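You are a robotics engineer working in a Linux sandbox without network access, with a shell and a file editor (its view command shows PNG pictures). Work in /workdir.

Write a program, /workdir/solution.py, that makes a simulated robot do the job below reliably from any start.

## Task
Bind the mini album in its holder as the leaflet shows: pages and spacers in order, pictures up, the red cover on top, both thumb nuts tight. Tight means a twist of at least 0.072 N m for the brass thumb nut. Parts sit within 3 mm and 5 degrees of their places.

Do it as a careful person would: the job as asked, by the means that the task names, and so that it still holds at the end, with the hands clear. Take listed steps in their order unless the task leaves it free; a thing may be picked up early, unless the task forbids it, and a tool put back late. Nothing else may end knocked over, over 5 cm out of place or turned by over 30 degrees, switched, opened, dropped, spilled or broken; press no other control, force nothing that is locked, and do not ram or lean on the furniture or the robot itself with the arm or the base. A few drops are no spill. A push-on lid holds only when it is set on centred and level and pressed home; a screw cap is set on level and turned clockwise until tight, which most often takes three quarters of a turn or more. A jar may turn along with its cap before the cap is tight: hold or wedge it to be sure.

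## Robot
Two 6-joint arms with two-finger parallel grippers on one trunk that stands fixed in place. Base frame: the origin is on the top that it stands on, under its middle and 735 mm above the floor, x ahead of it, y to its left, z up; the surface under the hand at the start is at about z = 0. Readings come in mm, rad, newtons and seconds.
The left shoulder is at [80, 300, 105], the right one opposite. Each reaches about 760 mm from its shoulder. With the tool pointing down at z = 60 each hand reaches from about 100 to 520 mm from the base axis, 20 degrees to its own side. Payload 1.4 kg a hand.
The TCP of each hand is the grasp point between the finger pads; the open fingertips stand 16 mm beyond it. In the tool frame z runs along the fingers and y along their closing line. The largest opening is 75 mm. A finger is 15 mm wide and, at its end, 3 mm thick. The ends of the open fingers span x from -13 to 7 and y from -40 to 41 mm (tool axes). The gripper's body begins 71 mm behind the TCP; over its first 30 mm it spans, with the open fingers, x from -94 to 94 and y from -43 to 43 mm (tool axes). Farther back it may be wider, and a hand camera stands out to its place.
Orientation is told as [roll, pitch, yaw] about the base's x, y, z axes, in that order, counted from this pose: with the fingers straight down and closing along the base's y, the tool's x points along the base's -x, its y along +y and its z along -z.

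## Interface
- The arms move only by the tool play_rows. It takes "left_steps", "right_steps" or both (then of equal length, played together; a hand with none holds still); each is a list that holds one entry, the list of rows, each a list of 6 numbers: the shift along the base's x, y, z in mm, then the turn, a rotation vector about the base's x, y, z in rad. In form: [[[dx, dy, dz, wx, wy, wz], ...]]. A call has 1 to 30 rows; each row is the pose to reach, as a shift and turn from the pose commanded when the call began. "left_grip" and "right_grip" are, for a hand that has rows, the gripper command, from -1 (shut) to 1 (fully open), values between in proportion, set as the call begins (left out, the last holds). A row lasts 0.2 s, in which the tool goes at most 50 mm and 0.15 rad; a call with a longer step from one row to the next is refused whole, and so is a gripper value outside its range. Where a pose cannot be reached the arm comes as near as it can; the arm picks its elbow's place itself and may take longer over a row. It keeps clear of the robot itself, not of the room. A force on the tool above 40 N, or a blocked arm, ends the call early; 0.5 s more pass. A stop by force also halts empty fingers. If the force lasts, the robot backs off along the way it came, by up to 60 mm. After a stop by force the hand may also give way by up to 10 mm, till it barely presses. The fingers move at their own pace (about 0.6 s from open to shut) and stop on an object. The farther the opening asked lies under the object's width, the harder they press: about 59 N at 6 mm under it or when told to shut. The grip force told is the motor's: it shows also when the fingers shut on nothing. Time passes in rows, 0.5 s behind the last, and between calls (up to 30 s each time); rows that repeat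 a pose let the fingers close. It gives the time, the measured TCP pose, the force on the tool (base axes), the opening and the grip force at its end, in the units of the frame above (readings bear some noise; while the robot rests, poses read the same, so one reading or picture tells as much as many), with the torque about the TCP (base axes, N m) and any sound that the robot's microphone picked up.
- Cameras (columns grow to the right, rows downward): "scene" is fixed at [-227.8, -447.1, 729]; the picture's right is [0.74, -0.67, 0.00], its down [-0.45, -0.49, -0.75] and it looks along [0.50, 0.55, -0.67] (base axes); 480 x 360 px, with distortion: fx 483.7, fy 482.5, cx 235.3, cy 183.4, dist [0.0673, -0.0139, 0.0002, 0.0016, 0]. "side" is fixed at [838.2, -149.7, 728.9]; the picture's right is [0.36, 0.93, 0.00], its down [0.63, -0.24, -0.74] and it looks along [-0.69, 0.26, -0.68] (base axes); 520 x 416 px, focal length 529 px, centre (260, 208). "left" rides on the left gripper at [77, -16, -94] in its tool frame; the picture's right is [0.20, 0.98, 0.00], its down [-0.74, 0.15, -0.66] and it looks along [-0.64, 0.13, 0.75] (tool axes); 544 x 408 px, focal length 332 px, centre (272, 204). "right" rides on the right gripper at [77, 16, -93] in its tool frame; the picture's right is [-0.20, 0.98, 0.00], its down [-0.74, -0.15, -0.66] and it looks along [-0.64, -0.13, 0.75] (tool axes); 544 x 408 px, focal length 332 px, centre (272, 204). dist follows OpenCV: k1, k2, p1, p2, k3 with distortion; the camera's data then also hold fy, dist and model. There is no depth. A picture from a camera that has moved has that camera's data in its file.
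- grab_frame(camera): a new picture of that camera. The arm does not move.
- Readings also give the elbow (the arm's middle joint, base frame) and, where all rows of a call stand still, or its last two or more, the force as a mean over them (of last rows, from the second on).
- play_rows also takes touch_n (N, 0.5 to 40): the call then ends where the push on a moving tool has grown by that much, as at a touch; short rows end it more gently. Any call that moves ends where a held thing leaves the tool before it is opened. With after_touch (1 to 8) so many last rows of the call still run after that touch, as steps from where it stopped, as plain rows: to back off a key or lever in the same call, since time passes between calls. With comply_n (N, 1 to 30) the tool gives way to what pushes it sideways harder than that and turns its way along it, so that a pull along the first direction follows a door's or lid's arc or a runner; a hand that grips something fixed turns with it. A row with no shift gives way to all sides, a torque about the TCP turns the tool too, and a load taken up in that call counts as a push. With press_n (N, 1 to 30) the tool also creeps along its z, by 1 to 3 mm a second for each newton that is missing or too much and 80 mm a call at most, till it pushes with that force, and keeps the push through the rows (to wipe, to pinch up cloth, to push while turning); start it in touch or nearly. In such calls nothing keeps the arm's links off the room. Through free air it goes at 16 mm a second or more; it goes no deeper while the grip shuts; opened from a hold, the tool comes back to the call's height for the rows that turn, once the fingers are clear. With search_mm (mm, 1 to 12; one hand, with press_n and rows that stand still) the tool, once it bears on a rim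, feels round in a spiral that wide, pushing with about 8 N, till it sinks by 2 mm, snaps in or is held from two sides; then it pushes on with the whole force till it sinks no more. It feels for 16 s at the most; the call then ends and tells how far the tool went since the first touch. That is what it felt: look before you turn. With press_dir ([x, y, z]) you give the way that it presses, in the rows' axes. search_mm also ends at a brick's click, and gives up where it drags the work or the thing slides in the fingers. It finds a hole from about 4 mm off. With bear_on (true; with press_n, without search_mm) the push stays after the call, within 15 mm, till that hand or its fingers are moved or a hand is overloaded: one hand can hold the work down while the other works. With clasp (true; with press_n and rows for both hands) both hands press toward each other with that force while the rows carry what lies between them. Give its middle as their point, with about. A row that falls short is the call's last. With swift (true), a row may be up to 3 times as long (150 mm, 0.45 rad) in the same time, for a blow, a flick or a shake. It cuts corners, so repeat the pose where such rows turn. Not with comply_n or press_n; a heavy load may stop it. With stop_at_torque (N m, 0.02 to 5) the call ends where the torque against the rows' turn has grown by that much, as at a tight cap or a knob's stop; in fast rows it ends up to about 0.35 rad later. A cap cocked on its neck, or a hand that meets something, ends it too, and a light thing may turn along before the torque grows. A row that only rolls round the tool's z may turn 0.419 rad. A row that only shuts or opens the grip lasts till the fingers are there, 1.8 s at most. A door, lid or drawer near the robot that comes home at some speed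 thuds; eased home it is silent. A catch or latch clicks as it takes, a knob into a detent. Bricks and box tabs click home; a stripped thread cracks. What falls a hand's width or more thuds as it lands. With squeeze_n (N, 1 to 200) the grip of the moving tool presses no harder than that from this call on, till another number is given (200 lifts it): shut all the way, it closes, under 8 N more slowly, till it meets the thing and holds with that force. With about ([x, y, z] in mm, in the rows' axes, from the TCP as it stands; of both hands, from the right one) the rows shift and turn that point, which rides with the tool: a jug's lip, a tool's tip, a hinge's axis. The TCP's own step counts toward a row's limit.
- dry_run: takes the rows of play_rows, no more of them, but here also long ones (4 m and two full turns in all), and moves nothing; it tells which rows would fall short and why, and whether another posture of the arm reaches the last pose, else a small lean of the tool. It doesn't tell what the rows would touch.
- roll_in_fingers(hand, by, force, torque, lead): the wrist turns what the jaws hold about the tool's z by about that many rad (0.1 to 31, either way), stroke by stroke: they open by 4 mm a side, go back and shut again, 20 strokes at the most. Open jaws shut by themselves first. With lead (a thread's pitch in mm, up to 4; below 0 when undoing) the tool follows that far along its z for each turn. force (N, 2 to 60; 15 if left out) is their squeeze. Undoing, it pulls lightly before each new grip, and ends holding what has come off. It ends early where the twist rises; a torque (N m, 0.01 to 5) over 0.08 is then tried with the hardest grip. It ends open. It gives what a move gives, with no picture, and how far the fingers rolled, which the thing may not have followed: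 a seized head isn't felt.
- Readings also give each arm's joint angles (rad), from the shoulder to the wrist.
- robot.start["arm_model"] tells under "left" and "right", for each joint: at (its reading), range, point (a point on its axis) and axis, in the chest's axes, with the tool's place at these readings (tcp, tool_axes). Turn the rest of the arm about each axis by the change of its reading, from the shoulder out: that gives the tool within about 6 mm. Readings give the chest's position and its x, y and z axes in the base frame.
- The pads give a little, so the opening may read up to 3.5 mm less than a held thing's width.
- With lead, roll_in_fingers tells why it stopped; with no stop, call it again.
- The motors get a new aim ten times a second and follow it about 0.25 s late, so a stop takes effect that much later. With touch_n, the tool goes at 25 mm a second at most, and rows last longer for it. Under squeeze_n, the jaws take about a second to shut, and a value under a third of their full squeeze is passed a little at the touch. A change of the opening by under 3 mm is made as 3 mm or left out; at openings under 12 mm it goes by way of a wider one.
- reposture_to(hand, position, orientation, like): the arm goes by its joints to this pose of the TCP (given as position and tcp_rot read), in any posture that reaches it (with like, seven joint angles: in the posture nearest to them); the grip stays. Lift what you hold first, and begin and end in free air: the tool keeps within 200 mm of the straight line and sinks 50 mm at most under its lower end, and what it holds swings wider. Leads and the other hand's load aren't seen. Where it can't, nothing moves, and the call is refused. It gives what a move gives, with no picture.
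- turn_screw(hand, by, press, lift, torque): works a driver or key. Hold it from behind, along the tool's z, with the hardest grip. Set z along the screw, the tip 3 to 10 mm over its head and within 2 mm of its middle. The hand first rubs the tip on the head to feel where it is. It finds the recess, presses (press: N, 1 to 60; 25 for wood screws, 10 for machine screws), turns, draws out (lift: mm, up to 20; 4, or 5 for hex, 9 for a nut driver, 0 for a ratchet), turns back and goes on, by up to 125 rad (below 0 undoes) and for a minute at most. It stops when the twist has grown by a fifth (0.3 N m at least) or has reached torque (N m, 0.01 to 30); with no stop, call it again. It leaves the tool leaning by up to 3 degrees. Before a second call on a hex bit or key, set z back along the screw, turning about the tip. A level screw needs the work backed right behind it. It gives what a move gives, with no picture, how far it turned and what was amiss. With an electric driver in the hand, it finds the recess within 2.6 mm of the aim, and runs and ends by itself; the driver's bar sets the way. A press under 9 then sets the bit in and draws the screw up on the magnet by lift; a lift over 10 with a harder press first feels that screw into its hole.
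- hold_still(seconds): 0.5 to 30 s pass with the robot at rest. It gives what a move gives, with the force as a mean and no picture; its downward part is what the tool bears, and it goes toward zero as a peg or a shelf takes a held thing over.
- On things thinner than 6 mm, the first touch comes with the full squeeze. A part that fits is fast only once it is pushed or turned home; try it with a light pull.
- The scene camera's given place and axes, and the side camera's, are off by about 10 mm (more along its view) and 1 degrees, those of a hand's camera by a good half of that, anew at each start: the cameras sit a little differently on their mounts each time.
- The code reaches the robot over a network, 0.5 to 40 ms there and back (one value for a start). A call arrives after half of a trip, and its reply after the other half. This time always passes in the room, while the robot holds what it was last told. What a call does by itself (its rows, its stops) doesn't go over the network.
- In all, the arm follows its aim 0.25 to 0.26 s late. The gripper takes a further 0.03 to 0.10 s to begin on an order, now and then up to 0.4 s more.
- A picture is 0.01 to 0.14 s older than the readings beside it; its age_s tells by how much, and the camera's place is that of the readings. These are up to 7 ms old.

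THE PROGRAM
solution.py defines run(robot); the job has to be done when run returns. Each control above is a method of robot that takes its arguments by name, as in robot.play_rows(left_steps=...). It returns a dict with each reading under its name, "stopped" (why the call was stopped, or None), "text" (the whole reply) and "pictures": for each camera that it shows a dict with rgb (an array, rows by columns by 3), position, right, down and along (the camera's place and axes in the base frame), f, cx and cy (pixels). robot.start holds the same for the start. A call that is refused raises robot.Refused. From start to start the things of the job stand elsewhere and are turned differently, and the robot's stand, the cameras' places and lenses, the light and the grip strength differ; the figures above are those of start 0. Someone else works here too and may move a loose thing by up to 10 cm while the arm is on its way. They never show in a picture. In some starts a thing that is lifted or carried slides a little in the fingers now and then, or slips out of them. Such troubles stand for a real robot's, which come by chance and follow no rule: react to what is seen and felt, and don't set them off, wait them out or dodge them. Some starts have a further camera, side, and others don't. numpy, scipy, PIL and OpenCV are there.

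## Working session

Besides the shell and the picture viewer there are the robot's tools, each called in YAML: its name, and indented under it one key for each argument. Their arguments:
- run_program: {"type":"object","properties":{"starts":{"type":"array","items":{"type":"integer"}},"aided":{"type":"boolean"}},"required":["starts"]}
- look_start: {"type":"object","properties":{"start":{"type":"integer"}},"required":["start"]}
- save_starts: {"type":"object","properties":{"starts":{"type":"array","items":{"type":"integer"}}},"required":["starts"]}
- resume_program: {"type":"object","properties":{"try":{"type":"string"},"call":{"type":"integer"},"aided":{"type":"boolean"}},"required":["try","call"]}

Start 0 reads:
time_s: 0.0
left_position: [398.0, 294.0, 114.6]
left_tcp_rot: [-0.014, 0.009, 0.005]
left_ft_force: [-0.6, 0.6, 0.0]
left_wrist_torque: [-0.03, 0.01, 0.0]
left_finger_gap: 75.1
left_gripper_force: 0.1
left_joint angles: [0.009, 0.44, 0.0, 1.33, 1.382, 1.557, 0.014]
left_elbow: [192.2, 299.1, 343.8]
right_position: [398.6, -294.7, 122.1]
right_tcp_rot: [0.01, 0.019, -0.005]
right_ft_force: [0.0, 0.2, -0.5]
right_wrist_torque: [-0.01, -0.04, 0.0]
right_finger_gap: 75.1
right_gripper_force: 0.1
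right_joint angles: [0.009, 0.454, 0.0, 1.283, 1.424, 1.56, 0.012]
right_elbow: [196.1, -299.0, 342.2]
chest position: [0.1, -0.1, 105.0]
chest axes: [[1.0, 0.0, 0.0], [0.0, 1.0, 0.0], [0.0, 0.0, 1.0]]
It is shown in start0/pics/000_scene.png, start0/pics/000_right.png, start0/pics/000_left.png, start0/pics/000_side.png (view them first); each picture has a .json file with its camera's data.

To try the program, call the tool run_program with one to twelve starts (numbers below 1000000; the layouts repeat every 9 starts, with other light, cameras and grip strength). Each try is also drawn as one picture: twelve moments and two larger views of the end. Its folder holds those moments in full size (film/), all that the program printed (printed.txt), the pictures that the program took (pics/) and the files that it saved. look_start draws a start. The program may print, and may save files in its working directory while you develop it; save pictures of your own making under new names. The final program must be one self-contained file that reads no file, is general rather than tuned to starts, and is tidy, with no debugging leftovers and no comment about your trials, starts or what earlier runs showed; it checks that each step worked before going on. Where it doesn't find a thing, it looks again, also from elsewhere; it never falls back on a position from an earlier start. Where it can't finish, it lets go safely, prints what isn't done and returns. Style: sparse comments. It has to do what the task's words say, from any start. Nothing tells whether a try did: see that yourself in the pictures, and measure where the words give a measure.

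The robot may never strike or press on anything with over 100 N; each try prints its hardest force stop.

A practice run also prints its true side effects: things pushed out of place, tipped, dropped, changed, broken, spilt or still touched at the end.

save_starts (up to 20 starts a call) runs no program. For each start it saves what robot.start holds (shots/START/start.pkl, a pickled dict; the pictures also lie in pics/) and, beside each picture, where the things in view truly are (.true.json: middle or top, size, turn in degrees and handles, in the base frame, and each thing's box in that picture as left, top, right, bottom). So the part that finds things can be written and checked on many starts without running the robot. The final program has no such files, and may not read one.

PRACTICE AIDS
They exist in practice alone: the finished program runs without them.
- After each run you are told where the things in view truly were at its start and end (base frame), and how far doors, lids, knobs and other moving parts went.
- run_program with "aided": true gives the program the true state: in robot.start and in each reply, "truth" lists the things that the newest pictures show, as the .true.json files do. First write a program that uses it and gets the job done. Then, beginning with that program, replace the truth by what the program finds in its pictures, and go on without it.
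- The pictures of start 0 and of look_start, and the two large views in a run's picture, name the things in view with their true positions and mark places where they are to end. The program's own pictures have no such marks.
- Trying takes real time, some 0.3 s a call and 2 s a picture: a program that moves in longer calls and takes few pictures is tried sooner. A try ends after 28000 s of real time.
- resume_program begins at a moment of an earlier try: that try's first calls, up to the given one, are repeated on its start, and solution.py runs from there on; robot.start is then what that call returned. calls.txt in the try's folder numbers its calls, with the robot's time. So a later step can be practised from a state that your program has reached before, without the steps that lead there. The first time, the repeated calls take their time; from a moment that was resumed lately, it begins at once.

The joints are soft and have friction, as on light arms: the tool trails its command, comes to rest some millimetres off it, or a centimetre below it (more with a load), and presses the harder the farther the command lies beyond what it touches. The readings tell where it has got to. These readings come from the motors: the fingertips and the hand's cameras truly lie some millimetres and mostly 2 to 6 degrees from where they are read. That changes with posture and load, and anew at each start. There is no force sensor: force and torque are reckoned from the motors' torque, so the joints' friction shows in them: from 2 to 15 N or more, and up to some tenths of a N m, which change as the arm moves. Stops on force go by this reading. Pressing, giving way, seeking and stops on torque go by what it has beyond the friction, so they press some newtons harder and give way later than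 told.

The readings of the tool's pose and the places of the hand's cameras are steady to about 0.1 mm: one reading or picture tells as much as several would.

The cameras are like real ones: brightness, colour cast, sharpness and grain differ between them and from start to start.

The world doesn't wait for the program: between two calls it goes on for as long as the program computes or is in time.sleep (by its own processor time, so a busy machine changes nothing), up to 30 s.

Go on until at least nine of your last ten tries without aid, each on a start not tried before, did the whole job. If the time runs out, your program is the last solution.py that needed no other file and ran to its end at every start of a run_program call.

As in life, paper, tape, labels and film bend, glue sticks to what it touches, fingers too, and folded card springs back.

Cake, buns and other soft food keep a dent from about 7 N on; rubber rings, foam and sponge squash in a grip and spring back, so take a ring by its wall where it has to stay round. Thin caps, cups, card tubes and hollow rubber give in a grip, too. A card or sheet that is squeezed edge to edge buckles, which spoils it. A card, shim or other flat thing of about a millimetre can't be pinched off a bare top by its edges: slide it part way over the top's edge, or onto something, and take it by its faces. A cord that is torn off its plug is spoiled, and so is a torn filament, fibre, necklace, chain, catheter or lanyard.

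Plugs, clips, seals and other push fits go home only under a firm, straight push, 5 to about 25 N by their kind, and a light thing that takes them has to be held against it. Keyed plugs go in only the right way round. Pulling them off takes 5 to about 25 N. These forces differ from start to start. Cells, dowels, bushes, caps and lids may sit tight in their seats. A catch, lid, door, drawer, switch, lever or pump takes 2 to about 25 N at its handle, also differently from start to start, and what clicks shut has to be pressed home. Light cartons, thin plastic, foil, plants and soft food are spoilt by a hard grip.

```bash
cd /workdir; ls -laR . | head -60; cat start0/pics/*.json | head -150; nproc; free -g; python3 -c "import cv2, scipy, numpy; print(cv2.__version__, scipy.__version__, numpy.__version__)"
```

```text
.:
total 16
drwxr-xr-x  4 agent agent 4096 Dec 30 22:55 .
drwxr-xr-x 22 root  root  4096 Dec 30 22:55 ..
drwxr-xr-x  2 agent agent 4096 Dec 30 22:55 pics
drwxr-xr-x  3 agent agent 4096 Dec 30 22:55 start0

./pics:
total 8
drwxr-xr-x 2 agent agent 4096 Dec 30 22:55 .
drwxr-xr-x 4 agent agent 4096 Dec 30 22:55 ..

./start0:
total 12
drwxr-xr-x 3 agent agent 4096 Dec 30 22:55 .
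drwxr-xr-x 4 agent agent 4096 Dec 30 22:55 ..
drwxr-xr-x 2 agent agent 4096 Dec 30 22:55 pics

./start0/pics:
total 1148
drwxr-xr-x 2 agent agent   4096 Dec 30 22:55 .
drwxr-xr-x 3 agent agent   4096 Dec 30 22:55 ..
-rw-r--r-- 1 agent agent    195 Jan  1  1970 000_left.json
-rw-r--r-- 1 agent agent 279847 Jan  1  1970 000_left.png
-rw-r--r-- 1 agent agent    195 Jan  1  1970 000_right.json
-rw-r--r-- 1 agent agent 232892 Jan  1  1970 000_right.png
-rw-r--r-- 1 agent agent    275 Jan  1  1970 000_scene.json
-rw-r--r-- 1 agent agent 284364 Jan  1  1970 000_scene.png
-rw-r--r-- 1 agent agent    194 Jan  1  1970 000_side.json
-rw-r--r-- 1 agent agent 347288 Jan  1  1970 000_side.png
{"position": [320.7, 279.2, 209.5], "right": [-0.2099, 0.9776, -0.0105], "down": [0.7432, 0.1665, 0.648], "along": [0.6353, 0.1282, -0.7615], "f": 331.9, "cx": 272.0, "cy": 204.0, "age_s": 0.049}{"position": [324.1, -279.3, 217.8], "right": [0.2065, 0.9784, 0.0081], "down": [0.75, -0.1636, 0.6408], "along": [0.6283, -0.1261, -0.7677], "f": 331.9, "cx": 272.0, "cy": 204.0, "age_s": 0.043}{"position": [-227.8, -447.1, 729.0], "right": [0.7395, -0.6731, 0.0], "down": [-0.4485, -0.4928, -0.7456], "along": [0.5019, 0.5514, -0.6664], "f": 483.7, "cx": 235.3, "cy": 183.4, "fy": 482.5, "dist": [0.0673, -0.0139, 0.0002, 0.0016, 0], "model": "radial", "age_s": 0.116}{"position": [838.2, -149.7, 728.9], "right": [0.3574, 0.9339, 0.0], "down": [0.6317, -0.2418, -0.7365], "along": [-0.6879, 0.2633, -0.6764], "f": 528.9, "cx": 260.0, "cy": 208.0, "age_s": 0.12}2
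               total        used        free      shared  buff/cache   available
Mem:               3           0           3           0           0           3
Swap:              0           0           0
4.12.0 1.16.1 2.3.5
```

View /workdir/start0/pics/000_scene.png

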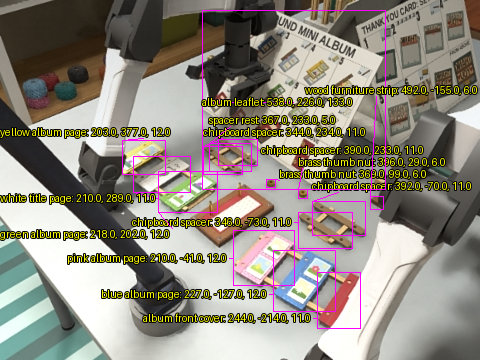

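View /workdir/start0/pics/000_right.png

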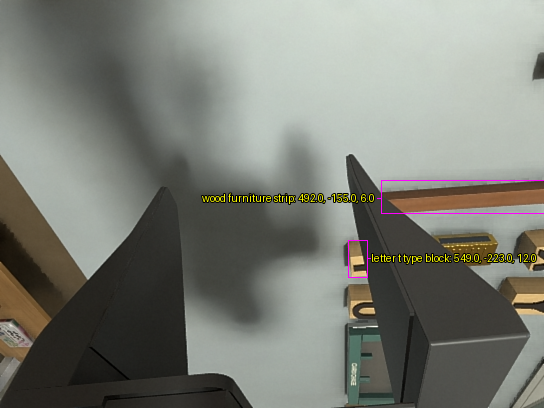

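View /workdir/start0/pics/000_left.png

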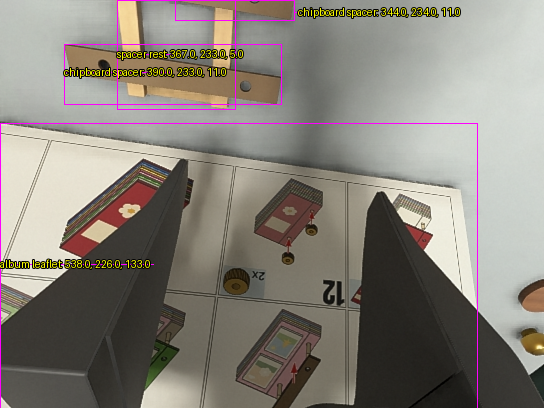

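View /workdir/start0/pics/000_side.png

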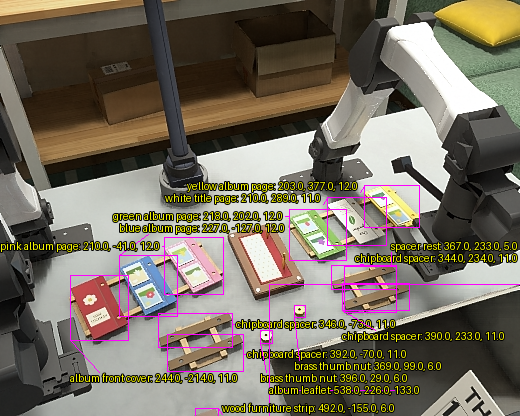

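save_starts:
  starts: [0,1,2,3,4,5,6,7,8,9,10,11,12,13,14,15,16,17]

```text
shots/0: start.pkl, pics/000_scene.true.json, pics/000_right.true.json, pics/000_left.true.json, pics/000_side.true.json
shots/1: start.pkl, pics/000_scene.true.json, pics/000_right.true.json, pics/000_left.true.json, pics/000_side.true.json
shots/2: start.pkl, pics/000_scene.true.json, pics/000_right.true.json, pics/000_left.true.json, pics/000_side.true.json
shots/3: start.pkl, pics/000_scene.true.json, pics/000_right.true.json, pics/000_left.true.json, pics/000_side.true.json
shots/4: start.pkl, pics/000_scene.true.json, pics/000_right.true.json, pics/000_left.true.json, pics/000_side.true.json
shots/5: start.pkl, pics/000_scene.true.json, pics/000_right.true.json, pics/000_left.true.json, pics/000_side.true.json
shots/6: start.pkl, pics/000_scene.true.json, pics/000_right.true.json, pics/000_left.true.json, pics/000_side.true.json
shots/7: start.pkl, pics/000_scene.true.json, pics/000_right.true.json, pics/000_left.true.json, pics/000_side.true.json
shots/8: start.pkl, pics/000_scene.true.json, pics/000_right.true.json, pics/000_left.true.json, pics/000_side.true.json
shots/9: start.pkl, pics/000_scene.true.json, pics/000_right.true.json, pics/000_left.true.json, pics/000_side.true.json
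shots/10: start.pkl, pics/000_scene.true.json, pics/000_right.true.json, pics/000_left.true.json, pics/000_side.true.json
shots/11: start.pkl, pics/000_scene.true.json, pics/000_right.true.json, pics/000_left.true.json, pics/000_side.true.json
shots/12: start.pkl, pics/000_scene.true.json, pics/000_right.true.json, pics/000_left.true.json, pics/000_side.true.json
shots/13: start.pkl, pics/000_scene.true.json, pics/000_right.true.json, pics/000_left.true.json, pics/000_side.true.json
shots/14: start.pkl, pics/000_scene.true.json, pics/000_right.true.json, pics/000_left.true.json, pics/000_side.true.json
shots/15: start.pkl, pics/000_scene.true.json, pics/000_right.true.json, pics/000_left.true.json, pics/000_side.true.json
shots/16: start.pkl, pics/000_scene.true.json, pics/000_right.true.json, pics/000_left.true.json, pics/000_side.true.json
shots/17: start.pkl, pics/000_scene.true.json, pics/000_right.true.json, pics/000_left.true.json, pics/000_side.true.json
```

```bash
cd /workdir; ls shots/0 shots/0/pics; cat shots/0/pics/000_scene.true.json; echo; python3 -c "
import pickle
d=pickle.load(open('shots/0/start.pkl','rb'))
for k,v in d.items():
    if k=='pictures':
        for c,p in v.items(): print(c,{a:(b if a!='rgb' else b.shape) for a,b in p.items()})
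    else: print(k,':',v)
"
```

```text
shots/0:
pics
start.pkl

shots/0/pics:
000_left.json
000_left.png
000_left.true.json
000_right.json
000_right.png
000_right.true.json
000_scene.json
000_scene.png
000_scene.true.json
000_side.json
000_side.png
000_side.true.json
{"time_s": 0.0, "things": [{"name": "blue album page", "centre": [227.0, -127.0, 12.0], "size": [58.0, 120.0, 6.0], "yaw": -79.0, "tilt": 0, "foot_top_z": [9.0, 15.0], "box": [273, 250, 335, 311]}, {"name": "chipboard spacer", "centre": [344.0, 234.0, 11.0], "size": [16.0, 120.0, 3.0], "yaw": -1.0, "tilt": 0, "foot_top_z": [9.0, 12.0], "box": [203, 146, 242, 174]}, {"name": "yellow album page", "centre": [203.0, 377.0, 12.0], "size": [58.0, 120.0, 6.0], "yaw": -85.0, "tilt": 0, "foot_top_z": [9.0, 15.0], "box": [122, 140, 165, 174]}, {"name": "chipboard spacer", "centre": [346.0, -73.0, 11.0], "size": [16.0, 120.0, 3.0], "yaw": 4.0, "tilt": 0, "foot_top_z": [9.0, 12.0], "box": [298, 212, 352, 248]}, {"name": "pink album page", "centre": [210.0, -41.0, 12.0], "size": [58.0, 120.0, 6.0], "yaw": -79.0, "tilt": 0, "foot_top_z": [9.0, 15.0], "box": [233, 230, 294, 285]}, {"name": "chipboard spacer", "centre": [390.0, 233.0, 11.0], "size": [16.0, 120.0, 3.0], "yaw": -1.0, "tilt": 0, "foot_top_z": [9.0, 12.0], "box": [218, 139, 257, 165]}, {"name": "green album page", "centre": [218.0, 202.0, 12.0], "size": [58.0, 120.0, 6.0], "yaw": -85.0, "tilt": 0, "foot_top_z": [9.0, 15.0], "box": [158, 171, 217, 212]}, {"name": "chipboard spacer", "centre": [392.0, -70.0, 11.0], "size": [16.0, 120.0, 3.0], "yaw": 4.0, "tilt": 0, "foot_top_z": [9.0, 12.0], "box": [312, 201, 365, 235]}, {"name": "white title page", "centre": [210.0, 289.0, 11.0], "size": [58.0, 120.0, 3.0], "yaw": -85.0, "tilt": 0, "foot_top_z": [9.0, 12.0], "box":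 [133, 156, 190, 192]}, {"name": "album front cover", "centre": [244.0, -214.0, 11.0], "size": [58.0, 120.0, 3.0], "yaw": -79.0, "tilt": 0, "foot_top_z": [9.0, 12.0], "box": [317, 272, 360, 328]}, {"name": "brass thumb nut", "centre": [369.0, 99.0, 6.0], "size": [18.0, 18.0, 11.0], "yaw": -97.0, "tilt": 0, "foot_top_z": [0.0, 11.0], "box": [266, 179, 275, 187]}, {"name": "brass thumb nut", "centre": [396.0, 29.0, 6.0], "size": [18.0, 18.0, 11.0], "yaw": -103.0, "tilt": 0, "foot_top_z": [0.0, 11.0], "box": [298, 189, 307, 198]}, {"name": "spacer rest", "centre": [367.0, 233.0, 5.0], "size": [80.0, 60.0, 9.0], "yaw": -1.0, "tilt": 0, "foot_top_z": [0.0, 9.0], "box": [209, 143, 251, 171]}, {"name": "album leaflet", "centre": [538.0, 226.0, 133.0], "size": [420.0, 193.0, 265.0], "yaw": -92.0, "tilt": 0, "foot_top_z": [0.0, 265.0], "box": [202, 10, 385, 189]}, {"name": "letter t type block", "centre": [549.0, -223.0, 12.0], "size": [26.0, 42.0, 23.0], "yaw": 3.0, "tilt": 0, "foot_top_z": [0.0, 23.0]}, {"name": "wood furniture strip", "centre": [492.0, -155.0, 6.0], "size": [144.0, 14.0, 12.0], "yaw": 90.0, "tilt": 0, "foot_top_z": [0.0, 12.0], "box": [370, 196, 383, 209]}]}
stopped : None
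text : time_s: 0.0
left_position: [398.0, 294.0, 114.6]
left_tcp_rot: [-0.014, 0.009, 0.005]
left_ft_force: [-0.6, 0.6, 0.0]
left_wrist_torque: [-0.03, 0.01, 0.0]
left_finger_gap: 75.1
left_gripper_force: 0.1
left_joint angles: [0.009, 0.44, 0.0, 1.33, 1.382, 1.557, 0.014]
left_elbow: [192.2, 299.1, 343.8]
right_position: [398.6, -294.7, 122.1]
right_tcp_rot: [0.01, 0.019, -0.005]
right_ft_force: [0.0, 0.2, -0.5]
right_wrist_torque: [-0.01, -0.04, 0.0]
right_finger_gap: 75.1
right_gripper_force: 0.1
right_joint angles: [0.009, 0.454, 0.0, 1.283, 1.424, 1.56, 0.012]
right_elbow: [196.1, -299.0, 342.2]
chest position: [0.1, -0.1, 105.0]
chest axes: [[1.0, 0.0, 0.0], [0.0, 1.0, 0.0], [0.0, 0.0, 1.0]]
time_s : 0.0
left_position : [398.0, 294.0, 114.6]
left_tcp_rot : [-0.014, 0.009, 0.005]
left_ft_force : [-0.6, 0.6, 0.0]
left_wrist_torque : [-0.03, 0.01, 0.0]
left_finger_gap : 75.1
left_gripper_force : 0.1
left_joint angles : [0.009, 0.44, 0.0, 1.33, 1.382, 1.557, 0.014]
left_elbow : [192.2, 299.1, 343.8]
right_position : [398.6, -294.7, 122.1]
right_tcp_rot : [0.01, 0.019, -0.005]
right_ft_force : [0.0, 0.2, -0.5]
right_wrist_torque : [-0.01, -0.04, 0.0]
right_finger_gap : 75.1
right_gripper_force : 0.1
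right_joint angles : [0.009, 0.454, 0.0, 1.283, 1.424, 1.56, 0.012]
right_elbow : [196.1, -299.0, 342.2]
chest position : [0.1, -0.1, 105.0]
chest axes : [[1.0, 0.0, 0.0], [0.0, 1.0, 0.0], [0.0, 0.0, 1.0]]
scene {'position': array([-227.8, -447.1,  729. ]), 'right': array([ 0.7395, -0.6731,  0.    ]), 'down': array([-0.4485, -0.4928, -0.7456]), 'along': array([ 0.5019,  0.5514, -0.6664]), 'f': 483.7, 'cx': 235.3, 'cy': 183.4, 'fy': 482.5, 'dist': array([ 0.0673, -0.0139,  0.0002,  0.0016,  0.    ]), 'model': 'radial', 'age_s': 0.116, 'rgb': (360, 480, 3)}
right {'position': array([ 324.1, -279.3,  217.8]), 'right': array([0.2065, 0.9784, 0.0081]), 'down': array([ 0.75  , -0.1636,  0.6408]), 'along': array([ 0.6283, -0.1261, -0.7677]), 'f': 331.9, 'cx': 272.0, 'cy': 204.0, 'age_s': 0.043, 'rgb': (408, 544, 3)}
left {'position': array([320.7, 279.2, 209.5]), 'right': array([-0.2099,  0.9776, -0.0105]), 'down': array([0.7432, 0.1665, 0.648 ]), 'along': array([ 0.6353,  0.1282, -0.7615]), 'f': 331.9, 'cx': 272.0, 'cy': 204.0, 'age_s': 0.049, 'rgb': (408, 544, 3)}
side {'position': array([ 838.2, -149.7,  728.9]), 'right': array([0.3574, 0.9339, 0.    ]), 'down': array([ 0.6317, -0.2418, -0.7365]), 'along': array([-0.6879,  0.2633, -0.6764]), 'f': 528.9, 'cx': 260.0, 'cy': 208.0, 'age_s': 0.12, 'rgb': (416, 520, 3)}
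arm_model : {'left': {'at': [0.0089, 0.4393, 0.0, 1.33012, 1.3816, 1.55666, 0.01414], 'range': [[-2.58309, 3.01942], [-1.53589, 2.05949], [0.0, 0.0], [0.03491, 3.05433], [-1.53589, 1.53589], [0.03491, 3.10669], [-2.05949, 2.05949]], 'point': [[60.0, 300.0, -40.9], [80.0, 299.8, 0.0], [80.0, 299.8, 0.0], [192.3, 298.8, 239.0], [444.3, 296.6, 249.5], [483.1, 296.2, 175.1], [443.3, 296.1, 140.2]], 'axis': [[0.0, 0.0, -1.0], [0.0089, 1.0, 0.0], [0.0, 0.0, 0.0], [0.0089, 1.0, 0.0], [0.0089, 1.0, 0.0], [0.9999, -0.0089, -0.0094], [0.0095, 0.0141, 0.9999]], 'slides': [False, False, False, False, False, False, False], 'tcp': [398.0, 294.0, 9.6], 'tool_axes': [[-0.9999, -0.0052, 0.0096], [-0.0053, 0.9999, -0.014], [-0.0095, -0.0141, -0.9999]]}, 'right': {'at': [0.00803, 0.45326, 0.0, 1.28229, 1.42506, 1.5598, 0.01292], 'range': [[-2.58309, 3.01942], [-1.53589, 2.05949], [0.0, 0.0], [0.03491, 3.05433], [-1.53589, 1.53589], [0.03491, 3.10669], [-2.05949, 2.05949]], 'point': [[60.0, -300.0, -40.9], [80.0, -299.8, 0.0], [80.0, -299.8, 0.0], [195.6, -298.9, 237.4], [447.1, -296.9, 256.4], [485.2, -296.6, 181.6], [445.0, -296.5, 147.1]], 'axis': [[0.0, 0.0, 1.0], [-0.008, 1.0, 0.0], [0.0, 0.0, 0.0], [-0.008, 1.0, 0.0], [-0.008, 1.0, 0.0], [-0.9998, -0.0079, 0.019], [-0.0191, 0.0109, -0.9998]], 'slides': [False, False, False, False, False, False, False], 'tcp': [398.6, -294.9, 17.0], 'tool_axes': [[-0.9998, 0.005, 0.0192], [0.0052, 0.9999, 0.0108], [-0.0191, 0.0109, -0.9998]]}}
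```

```bash
cd /workdir; mkdir -p tmp; python3 -c "
import cv2,numpy as np
for cam in ['scene','side']:
  ims=[]
  for s in range(9):
    im=cv2.imread(f'shots/{s}/pics/000_{cam}.png')
    if im is None: im=np.zeros((416,520,3),np.uint8)
    ims.append(im)
  print([i.shape for i in ims])
  cv2.imwrite(f'tmp/m_{cam}.png',np.vstack([np.hstack(ims[i*3:i*3+3]) for i in range(3)]))
"; python3 - <<'E'
import json,glob
for s in range(18):
    seen={}
    for f in glob.glob(f'/workdir/shots/{s}/pics/*.true.json'):
        for t in json.load(open(f))['things']:
            seen[(t['name'],tuple(t['centre']))]=t
    print('---',s)
    if s<10:
      for k in sorted(seen): t=seen[k]; print('  ',t['name'],t['centre'],t['size'],t['yaw'],t['tilt'],t['foot_top_z'],{a:b for a,b in t.items() if a not in('name','centre','size','yaw','tilt','foot_top_z','box')})
E
```

```text
[(360, 480, 3), (360, 480, 3), (360, 480, 3), (360, 480, 3), (360, 480, 3), (360, 480, 3), (360, 480, 3), (360, 480, 3), (360, 480, 3)]
[(416, 520, 3), (416, 520, 3), (416, 520, 3), (416, 520, 3), (416, 520, 3), (416, 520, 3), (416, 520, 3), (416, 520, 3), (416, 520, 3)]
--- 0
   album front cover [244.0, -214.0, 11.0] [58.0, 120.0, 3.0] -79.0 0 [9.0, 12.0] {}
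   album leaflet [538.0, 226.0, 133.0] [420.0, 193.0, 265.0] -92.0 0 [0.0, 265.0] {}
   blue album page [227.0, -127.0, 12.0] [58.0, 120.0, 6.0] -79.0 0 [9.0, 15.0] {}
   brass thumb nut [369.0, 99.0, 6.0] [18.0, 18.0, 11.0] -97.0 0 [0.0, 11.0] {}
   brass thumb nut [396.0, 29.0, 6.0] [18.0, 18.0, 11.0] -103.0 0 [0.0, 11.0] {}
   chipboard spacer [344.0, 234.0, 11.0] [16.0, 120.0, 3.0] -1.0 0 [9.0, 12.0] {}
   chipboard spacer [346.0, -73.0, 11.0] [16.0, 120.0, 3.0] 4.0 0 [9.0, 12.0] {}
   chipboard spacer [390.0, 233.0, 11.0] [16.0, 120.0, 3.0] -1.0 0 [9.0, 12.0] {}
   chipboard spacer [392.0, -70.0, 11.0] [16.0, 120.0, 3.0] 4.0 0 [9.0, 12.0] {}
   green album page [218.0, 202.0, 12.0] [58.0, 120.0, 6.0] -85.0 0 [9.0, 15.0] {}
   letter t type block [549.0, -223.0, 12.0] [26.0, 42.0, 23.0] 3.0 0 [0.0, 23.0] {}
   pink album page [210.0, -41.0, 12.0] [58.0, 120.0, 6.0] -79.0 0 [9.0, 15.0] {}
   spacer rest [367.0, 233.0, 5.0] [80.0, 60.0, 9.0] -1.0 0 [0.0, 9.0] {}
   white title page [210.0, 289.0, 11.0] [58.0, 120.0, 3.0] -85.0 0 [9.0, 12.0] {}
   wood furniture strip [492.0, -155.0, 6.0] [144.0, 14.0, 12.0] 90.0 0 [0.0, 12.0] {}
   yellow album page [203.0, 377.0, 12.0] [58.0, 120.0, 6.0] -85.0 0 [9.0, 15.0] {}
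--- 1
   album front cover [227.0, -248.0, 11.0] [58.0, 120.0, 3.0] -85.0 0 [9.0, 12.0] {}
   album leaflet [521.0, 230.0, 133.0] [420.0, 193.0, 265.0] -86.0 0 [0.0, 265.0] {}
   blue album page [219.0, -160.0, 12.0] [58.0, 120.0, 6.0] -85.0 0 [9.0, 15.0] {}
   brass thumb nut [357.0, 114.0, 6.0] [18.0, 18.0, 11.0] -93.0 0 [0.0, 11.0] {}
   brass thumb nut [361.0, 21.0, 6.0] [18.0, 18.0, 11.0] -88.0 0 [0.0, 11.0] {}
   chipboard spacer [322.0, 212.0, 11.0] [16.0, 120.0, 3.0] 0.0 0 [9.0, 12.0] {}
   chipboard spacer [344.0, -111.0, 11.0] [16.0, 120.0, 3.0] 23.0 0 [9.0, 12.0] {}
   chipboard spacer [368.0, 212.0, 11.0] [16.0, 120.0, 3.0] 0.0 0 [9.0, 12.0] {}
   chipboard spacer [386.0, -93.0, 11.0] [16.0, 120.0, 3.0] 23.0 0 [9.0, 12.0] {}
   green album page [186.0, 210.0, 12.0] [58.0, 120.0, 6.0] -107.0 0 [9.0, 15.0] {}
   letter t type block [549.0, -223.0, 12.0] [26.0, 42.0, 23.0] 3.0 0 [0.0, 23.0] {}
   pink album page [211.0, -73.0, 12.0] [58.0, 120.0, 6.0] -85.0 0 [9.0, 15.0] {}
   spacer rest [345.0, 212.0, 5.0] [80.0, 60.0, 9.0] 0.0 0 [0.0, 9.0] {}
   white title page [211.0, 294.0, 11.0] [58.0, 120.0, 3.0] -107.0 0 [9.0, 12.0] {}
   wood furniture strip [492.0, -155.0, 6.0] [144.0, 14.0, 12.0] 90.0 0 [0.0, 12.0] {}
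   yellow album page [236.0, 379.0, 12.0] [58.0, 120.0, 6.0] -107.0 0 [9.0, 15.0] {}
--- 2
   album front cover [161.0, -208.0, 11.0] [58.0, 120.0, 3.0] -92.0 0 [9.0, 12.0] {}
   album leaflet [520.0, 190.0, 133.0] [420.0, 193.0, 265.0] -93.0 0 [0.0, 265.0] {}
   blue album page [164.0, -120.0, 12.0] [58.0, 120.0, 6.0] -92.0 0 [9.0, 15.0] {}
   brass thumb nut [300.0, 14.0, 6.0] [18.0, 18.0, 11.0] -84.0 0 [0.0, 11.0] {}
   brass thumb nut [352.0, 104.0, 6.0] [18.0, 18.0, 11.0] -81.0 0 [0.0, 11.0] {}
   chipboard spacer [297.0, -86.0, 11.0] [16.0, 120.0, 3.0] -25.0 0 [9.0, 12.0] {}
   chipboard spacer [328.0, 215.0, 11.0] [16.0, 120.0, 3.0] 11.0 0 [9.0, 12.0] {}
   chipboard spacer [339.0, -105.0, 11.0] [16.0, 120.0, 3.0] -25.0 0 [9.0, 12.0] {}
   chipboard spacer [373.0, 224.0, 11.0] [16.0, 120.0, 3.0] 11.0 0 [9.0, 12.0] {}
   green album page [203.0, 201.0, 12.0] [58.0, 120.0, 6.0] -95.0 0 [9.0, 15.0] {}
   letter t type block [549.0, -223.0, 12.0] [26.0, 42.0, 23.0] 3.0 0 [0.0, 23.0] {}
   pink album page [167.0, -32.0, 12.0] [58.0, 120.0, 6.0] -92.0 0 [9.0, 15.0] {}
   spacer rest [350.0, 219.0, 5.0] [80.0, 60.0, 9.0] 11.0 0 [0.0, 9.0] {}
   white title page [210.0, 288.0, 11.0] [58.0, 120.0, 3.0] -95.0 0 [9.0, 12.0] {}
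   wood furniture strip [492.0, -155.0, 6.0] [144.0, 14.0, 12.0] 90.0 0 [0.0, 12.0] {}
   yellow album page [218.0, 376.0, 12.0] [58.0, 120.0, 6.0] -95.0 0 [9.0, 15.0] {}
--- 3
   album front cover [155.0, -191.0, 11.0] [58.0, 120.0, 3.0] -116.0 0 [9.0, 12.0] {}
   album leaflet [572.0, 192.0, 133.0] [420.0, 193.0, 265.0] -88.0 0 [0.0, 265.0] {}
   blue album page [194.0, -112.0, 12.0] [58.0, 120.0, 6.0] -116.0 0 [9.0, 15.0] {}
   brass thumb nut [399.0, 72.0, 6.0] [18.0, 18.0, 11.0] -88.0 0 [0.0, 11.0] {}
   brass thumb nut [435.0, 148.0, 6.0] [18.0, 18.0, 11.0] -93.0 0 [0.0, 11.0] {}
   chipboard spacer [374.0, -68.0, 11.0] [16.0, 120.0, 3.0] 28.0 0 [9.0, 12.0] {}
   chipboard spacer [387.0, 240.0, 11.0] [16.0, 120.0, 3.0] 6.0 0 [9.0, 12.0] {}
   chipboard spacer [415.0, -46.0, 11.0] [16.0, 120.0, 3.0] 28.0 0 [9.0, 12.0] {}
   chipboard spacer [433.0, 245.0, 11.0] [16.0, 120.0, 3.0] 6.0 0 [9.0, 12.0] {}
   green album page [199.0, 223.0, 12.0] [58.0, 120.0, 6.0] -106.0 0 [9.0, 15.0] {}
   page rest [223.0, 307.0, 5.0] [250.0, 90.0, 9.0] -106.0 0 [0.0, 9.0] {}
   pink album page [232.0, -33.0, 12.0] [58.0, 120.0, 6.0] -116.0 0 [9.0, 15.0] {}
   spacer rest [410.0, 243.0, 5.0] [80.0, 60.0, 9.0] 6.0 0 [0.0, 9.0] {}
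   white title page [223.0, 307.0, 11.0] [58.0, 120.0, 3.0] -106.0 0 [9.0, 12.0] {}
   wood furniture strip [542.0, -155.0, 6.0] [144.0, 14.0, 12.0] 90.0 0 [0.0, 12.0] {}
   yellow album page [246.0, 392.0, 12.0] [58.0, 120.0, 6.0] -106.0 0 [9.0, 15.0] {}
--- 4
   album front cover [162.0, -212.0, 11.0] [58.0, 120.0, 3.0] -88.0 0 [9.0, 12.0] {}
   album leaflet [515.0, 341.0, 133.0] [420.0, 193.0, 265.0] -90.0 0 [0.0, 265.0] {}
   blue album page [160.0, -124.0, 12.0] [58.0, 120.0, 6.0] -88.0 0 [9.0, 15.0] {}
   brass thumb nut [253.0, -17.0, 6.0] [18.0, 18.0, 11.0] -123.0 0 [0.0, 11.0] {}
   brass thumb nut [332.0, -3.0, 6.0] [18.0, 18.0, 11.0] -110.0 0 [0.0, 11.0] {}
   chipboard spacer [320.0, 254.0, 11.0] [16.0, 120.0, 3.0] -23.0 0 [9.0, 12.0] {}
   chipboard spacer [362.0, 236.0, 11.0] [16.0, 120.0, 3.0] -23.0 0 [9.0, 12.0] {}
   chipboard spacer [384.0, -68.0, 11.0] [16.0, 120.0, 3.0] 14.0 0 [9.0, 12.0] {}
   chipboard spacer [428.0, -57.0, 11.0] [16.0, 120.0, 3.0] 14.0 0 [9.0, 12.0] {}
   green album page [180.0, 206.0, 12.0] [58.0, 120.0, 6.0] -103.0 0 [9.0, 15.0] {}
   letter t type block [549.0, -223.0, 12.0] [26.0, 42.0, 23.0] 3.0 0 [0.0, 23.0] {}
   pink album page [157.0, -36.0, 12.0] [58.0, 120.0, 6.0] -88.0 0 [9.0, 15.0] {}
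   spacer rest [341.0, 245.0, 5.0] [80.0, 60.0, 9.0] -23.0 0 [0.0, 9.0] {}
   white title page [200.0, 292.0, 11.0] [58.0, 120.0, 3.0] -103.0 0 [9.0, 12.0] {}
   wood furniture strip [492.0, -155.0, 6.0] [144.0, 14.0, 12.0] 90.0 0 [0.0, 12.0] {}
   yellow album page [220.0, 377.0, 12.0] [58.0, 120.0, 6.0] -103.0 0 [9.0, 15.0] {}
--- 5
   album front cover [181.0, -228.0, 11.0] [58.0, 120.0, 3.0] -83.0 0 [9.0, 12.0] {}
   album leaflet [524.0, 231.0, 133.0] [420.0, 193.0, 265.0] -95.0 0 [0.0, 265.0] {}
   blue album page [170.0, -140.0, 12.0] [58.0, 120.0, 6.0] -83.0 0 [9.0, 15.0] {}
   brass thumb nut [358.0, 60.0, 6.0] [18.0, 18.0, 11.0] -64.0 0 [0.0, 11.0] {}
   brass thumb nut [382.0, 125.0, 6.0] [18.0, 18.0, 11.0] -65.0 0 [0.0, 11.0] {}
   chipboard spacer [322.0, -117.0, 11.0] [16.0, 120.0, 3.0] 25.0 0 [9.0, 12.0] {}
   chipboard spacer [324.0, 231.0, 11.0] [16.0, 120.0, 3.0] -1.0 0 [9.0, 12.0] {}
   chipboard spacer [364.0, -97.0, 11.0] [16.0, 120.0, 3.0] 25.0 0 [9.0, 12.0] {}
   chipboard spacer [370.0, 230.0, 11.0] [16.0, 120.0, 3.0] -1.0 0 [9.0, 12.0] {}
   green album page [219.0, 228.0, 12.0] [58.0, 120.0, 6.0] -95.0 0 [9.0, 15.0] {}
   letter t type block [549.0, -223.0, 12.0] [26.0, 42.0, 23.0] 3.0 0 [0.0, 23.0] {}
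   page rest [227.0, 315.0, 5.0] [250.0, 90.0, 9.0] -95.0 0 [0.0, 9.0] {}
   pink album page [159.0, -53.0, 12.0] [58.0, 120.0, 6.0] -83.0 0 [9.0, 15.0] {}
   spacer rest [347.0, 231.0, 5.0] [80.0, 60.0, 9.0] -1.0 0 [0.0, 9.0] {}
   white title page [227.0, 315.0, 11.0] [58.0, 120.0, 3.0] -95.0 0 [9.0, 12.0] {}
   yellow album page [235.0, 403.0, 12.0] [58.0, 120.0, 6.0] -95.0 0 [9.0, 15.0] {}
--- 6
   album front cover [237.0, -215.0, 11.0] [58.0, 120.0, 3.0] -78.0 0 [9.0, 12.0] {}
   album leaflet [525.0, 217.0, 133.0] [420.0, 193.0, 265.0] -94.0 0 [0.0, 265.0] {}
   blue album page [218.0, -129.0, 12.0] [58.0, 120.0, 6.0] -78.0 0 [9.0, 15.0] {}
   brass thumb nut [361.0, 40.0, 6.0] [18.0, 18.0, 11.0] -78.0 0 [0.0, 11.0] {}
   brass thumb nut [386.0, 101.0, 6.0] [18.0, 18.0, 11.0] -78.0 0 [0.0, 11.0] {}
   chipboard spacer [314.0, 248.0, 11.0] [16.0, 120.0, 3.0] 17.0 0 [9.0, 12.0] {}
   chipboard spacer [337.0, -90.0, 11.0] [16.0, 120.0, 3.0] -12.0 0 [9.0, 12.0] {}
   chipboard spacer [358.0, 261.0, 11.0] [16.0, 120.0, 3.0] 17.0 0 [9.0, 12.0] {}
   chipboard spacer [382.0, -100.0, 11.0] [16.0, 120.0, 3.0] -12.0 0 [9.0, 12.0] {}
   green album page [185.0, 221.0, 12.0] [58.0, 120.0, 6.0] -89.0 0 [9.0, 15.0] {}
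   letter t type block [549.0, -223.0, 12.0] [26.0, 42.0, 23.0] 3.0 0 [0.0, 23.0] {}
   pink album page [200.0, -43.0, 12.0] [58.0, 120.0, 6.0] -78.0 0 [9.0, 15.0] {}
   spacer rest [336.0, 255.0, 5.0] [80.0, 60.0, 9.0] 17.0 0 [0.0, 9.0] {}
   white title page [183.0, 309.0, 11.0] [58.0, 120.0, 3.0] -89.0 0 [9.0, 12.0] {}
   wood furniture strip [492.0, -155.0, 6.0] [144.0, 14.0, 12.0] 90.0 0 [0.0, 12.0] {}
   yellow album page [182.0, 397.0, 12.0] [58.0, 120.0, 6.0] -89.0 0 [9.0, 15.0] {}
--- 7
   album front cover [197.0, -204.0, 11.0] [58.0, 120.0, 3.0] -80.0 0 [9.0, 12.0] {}
   album leaflet [568.0, 317.0, 133.0] [420.0, 193.0, 265.0] -91.0 0 [0.0, 265.0] {}
   blue album page [181.0, -117.0, 12.0] [58.0, 120.0, 6.0] -80.0 0 [9.0, 15.0] {}
   brass thumb nut [321.0, -7.0, 6.0] [18.0, 18.0, 11.0] -122.0 0 [0.0, 11.0] {}
   brass thumb nut [410.0, 105.0, 6.0] [18.0, 18.0, 11.0] -75.0 0 [0.0, 11.0] {}
   chipboard spacer [377.0, 278.0, 11.0] [16.0, 120.0, 3.0] 17.0 0 [9.0, 12.0] {}
   chipboard spacer [415.0, -65.0, 11.0] [16.0, 120.0, 3.0] 2.0 0 [9.0, 12.0] {}
   chipboard spacer [421.0, 291.0, 11.0] [16.0, 120.0, 3.0] 17.0 0 [9.0, 12.0] {}
   chipboard spacer [461.0, -64.0, 11.0] [16.0, 120.0, 3.0] 2.0 0 [9.0, 12.0] {}
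   green album page [267.0, 211.0, 12.0] [58.0, 120.0, 6.0] -91.0 0 [9.0, 15.0] {}
   page rest [268.0, 299.0, 5.0] [250.0, 90.0, 9.0] -91.0 0 [0.0, 9.0] {}
   pink album page [165.0, -31.0, 12.0] [58.0, 120.0, 6.0] -80.0 0 [9.0, 15.0] {}
   spacer rest [399.0, 284.0, 5.0] [80.0, 60.0, 9.0] 17.0 0 [0.0, 9.0] {}
   white title page [268.0, 299.0, 11.0] [58.0, 120.0, 3.0] -91.0 0 [9.0, 12.0] {}
   wood furniture strip [542.0, -155.0, 6.0] [144.0, 14.0, 12.0] 90.0 0 [0.0, 12.0] {}
   yellow album page [269.0, 387.0, 12.0] [58.0, 120.0, 6.0] -91.0 0 [9.0, 15.0] {}
--- 8
   album front cover [221.0, -225.0, 11.0] [58.0, 120.0, 3.0] -76.0 0 [9.0, 12.0] {}
   album leaflet [526.0, 264.0, 133.0] [420.0, 193.0, 265.0] -88.0 0 [0.0, 265.0] {}
   blue album page [199.0, -140.0, 12.0] [58.0, 120.0, 6.0] -76.0 0 [9.0, 15.0] {}
   brass thumb nut [261.0, 156.0, 6.0] [18.0, 18.0, 11.0] -90.0 0 [0.0, 11.0] {}
   brass thumb nut [386.0, 52.0, 6.0] [18.0, 18.0, 11.0] -125.0 0 [0.0, 11.0] {}
   chipboard spacer [316.0, 282.0, 11.0] [16.0, 120.0, 3.0] 4.0 0 [9.0, 12.0] {}
   chipboard spacer [339.0, -63.0, 11.0] [16.0, 120.0, 3.0] -27.0 0 [9.0, 12.0] {}
   chipboard spacer [362.0, 285.0, 11.0] [16.0, 120.0, 3.0] 4.0 0 [9.0, 12.0] {}
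   chipboard spacer [380.0, -84.0, 11.0] [16.0, 120.0, 3.0] -27.0 0 [9.0, 12.0] {}
   green album page [200.0, 239.0, 12.0] [58.0, 120.0, 6.0] -93.0 0 [9.0, 15.0] {}
   letter t type block [549.0, -223.0, 12.0] [26.0, 42.0, 23.0] 3.0 0 [0.0, 23.0] {}
   pink album page [177.0, -55.0, 12.0] [58.0, 120.0, 6.0] -76.0 0 [9.0, 15.0] {}
   spacer rest [339.0, 284.0, 5.0] [80.0, 60.0, 9.0] 4.0 0 [0.0, 9.0] {}
   white title page [205.0, 327.0, 11.0] [58.0, 120.0, 3.0] -93.0 0 [9.0, 12.0] {}
   wood furniture strip [492.0, -155.0, 6.0] [144.0, 14.0, 12.0] 90.0 0 [0.0, 12.0] {}
   yellow album page [211.0, 415.0, 12.0] [58.0, 120.0, 6.0] -93.0 0 [9.0, 15.0] {}
--- 9
   album front cover [244.0, -214.0, 11.0] [58.0, 120.0, 3.0] -79.0 0 [9.0, 12.0] {}
   album leaflet [538.0, 226.0, 133.0] [420.0, 193.0, 265.0] -92.0 0 [0.0, 265.0] {}
   blue album page [227.0, -127.0, 12.0] [58.0, 120.0, 6.0] -79.0 0 [9.0, 15.0] {}
   brass thumb nut [369.0, 99.0, 6.0] [18.0, 18.0, 11.0] -97.0 0 [0.0, 11.0] {}
   brass thumb nut [396.0, 29.0, 6.0] [18.0, 18.0, 11.0] -103.0 0 [0.0, 11.0] {}
   chipboard spacer [344.0, 234.0, 11.0] [16.0, 120.0, 3.0] -1.0 0 [9.0, 12.0] {}
   chipboard spacer [346.0, -73.0, 11.0] [16.0, 120.0, 3.0] 4.0 0 [9.0, 12.0] {}
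   chipboard spacer [390.0, 233.0, 11.0] [16.0, 120.0, 3.0] -1.0 0 [9.0, 12.0] {}
   chipboard spacer [392.0, -70.0, 11.0] [16.0, 120.0, 3.0] 4.0 0 [9.0, 12.0] {}
   green album page [218.0, 202.0, 12.0] [58.0, 120.0, 6.0] -85.0 0 [9.0, 15.0] {}
   letter t type block [549.0, -223.0, 12.0] [26.0, 42.0, 23.0] 3.0 0 [0.0, 23.0] {}
   pink album page [210.0, -41.0, 12.0] [58.0, 120.0, 6.0] -79.0 0 [9.0, 15.0] {}
   spacer rest [367.0, 233.0, 5.0] [80.0, 60.0, 9.0] -1.0 0 [0.0, 9.0] {}
   white title page [210.0, 289.0, 11.0] [58.0, 120.0, 3.0] -85.0 0 [9.0, 12.0] {}
   wood furniture strip [492.0, -155.0, 6.0] [144.0, 14.0, 12.0] 90.0 0 [0.0, 12.0] {}
   yellow album page [203.0, 377.0, 12.0] [58.0, 120.0, 6.0] -85.0 0 [9.0, 15.0] {}
--- 10
--- 11
--- 12
--- 13
--- 14
--- 15
--- 16
--- 17
```

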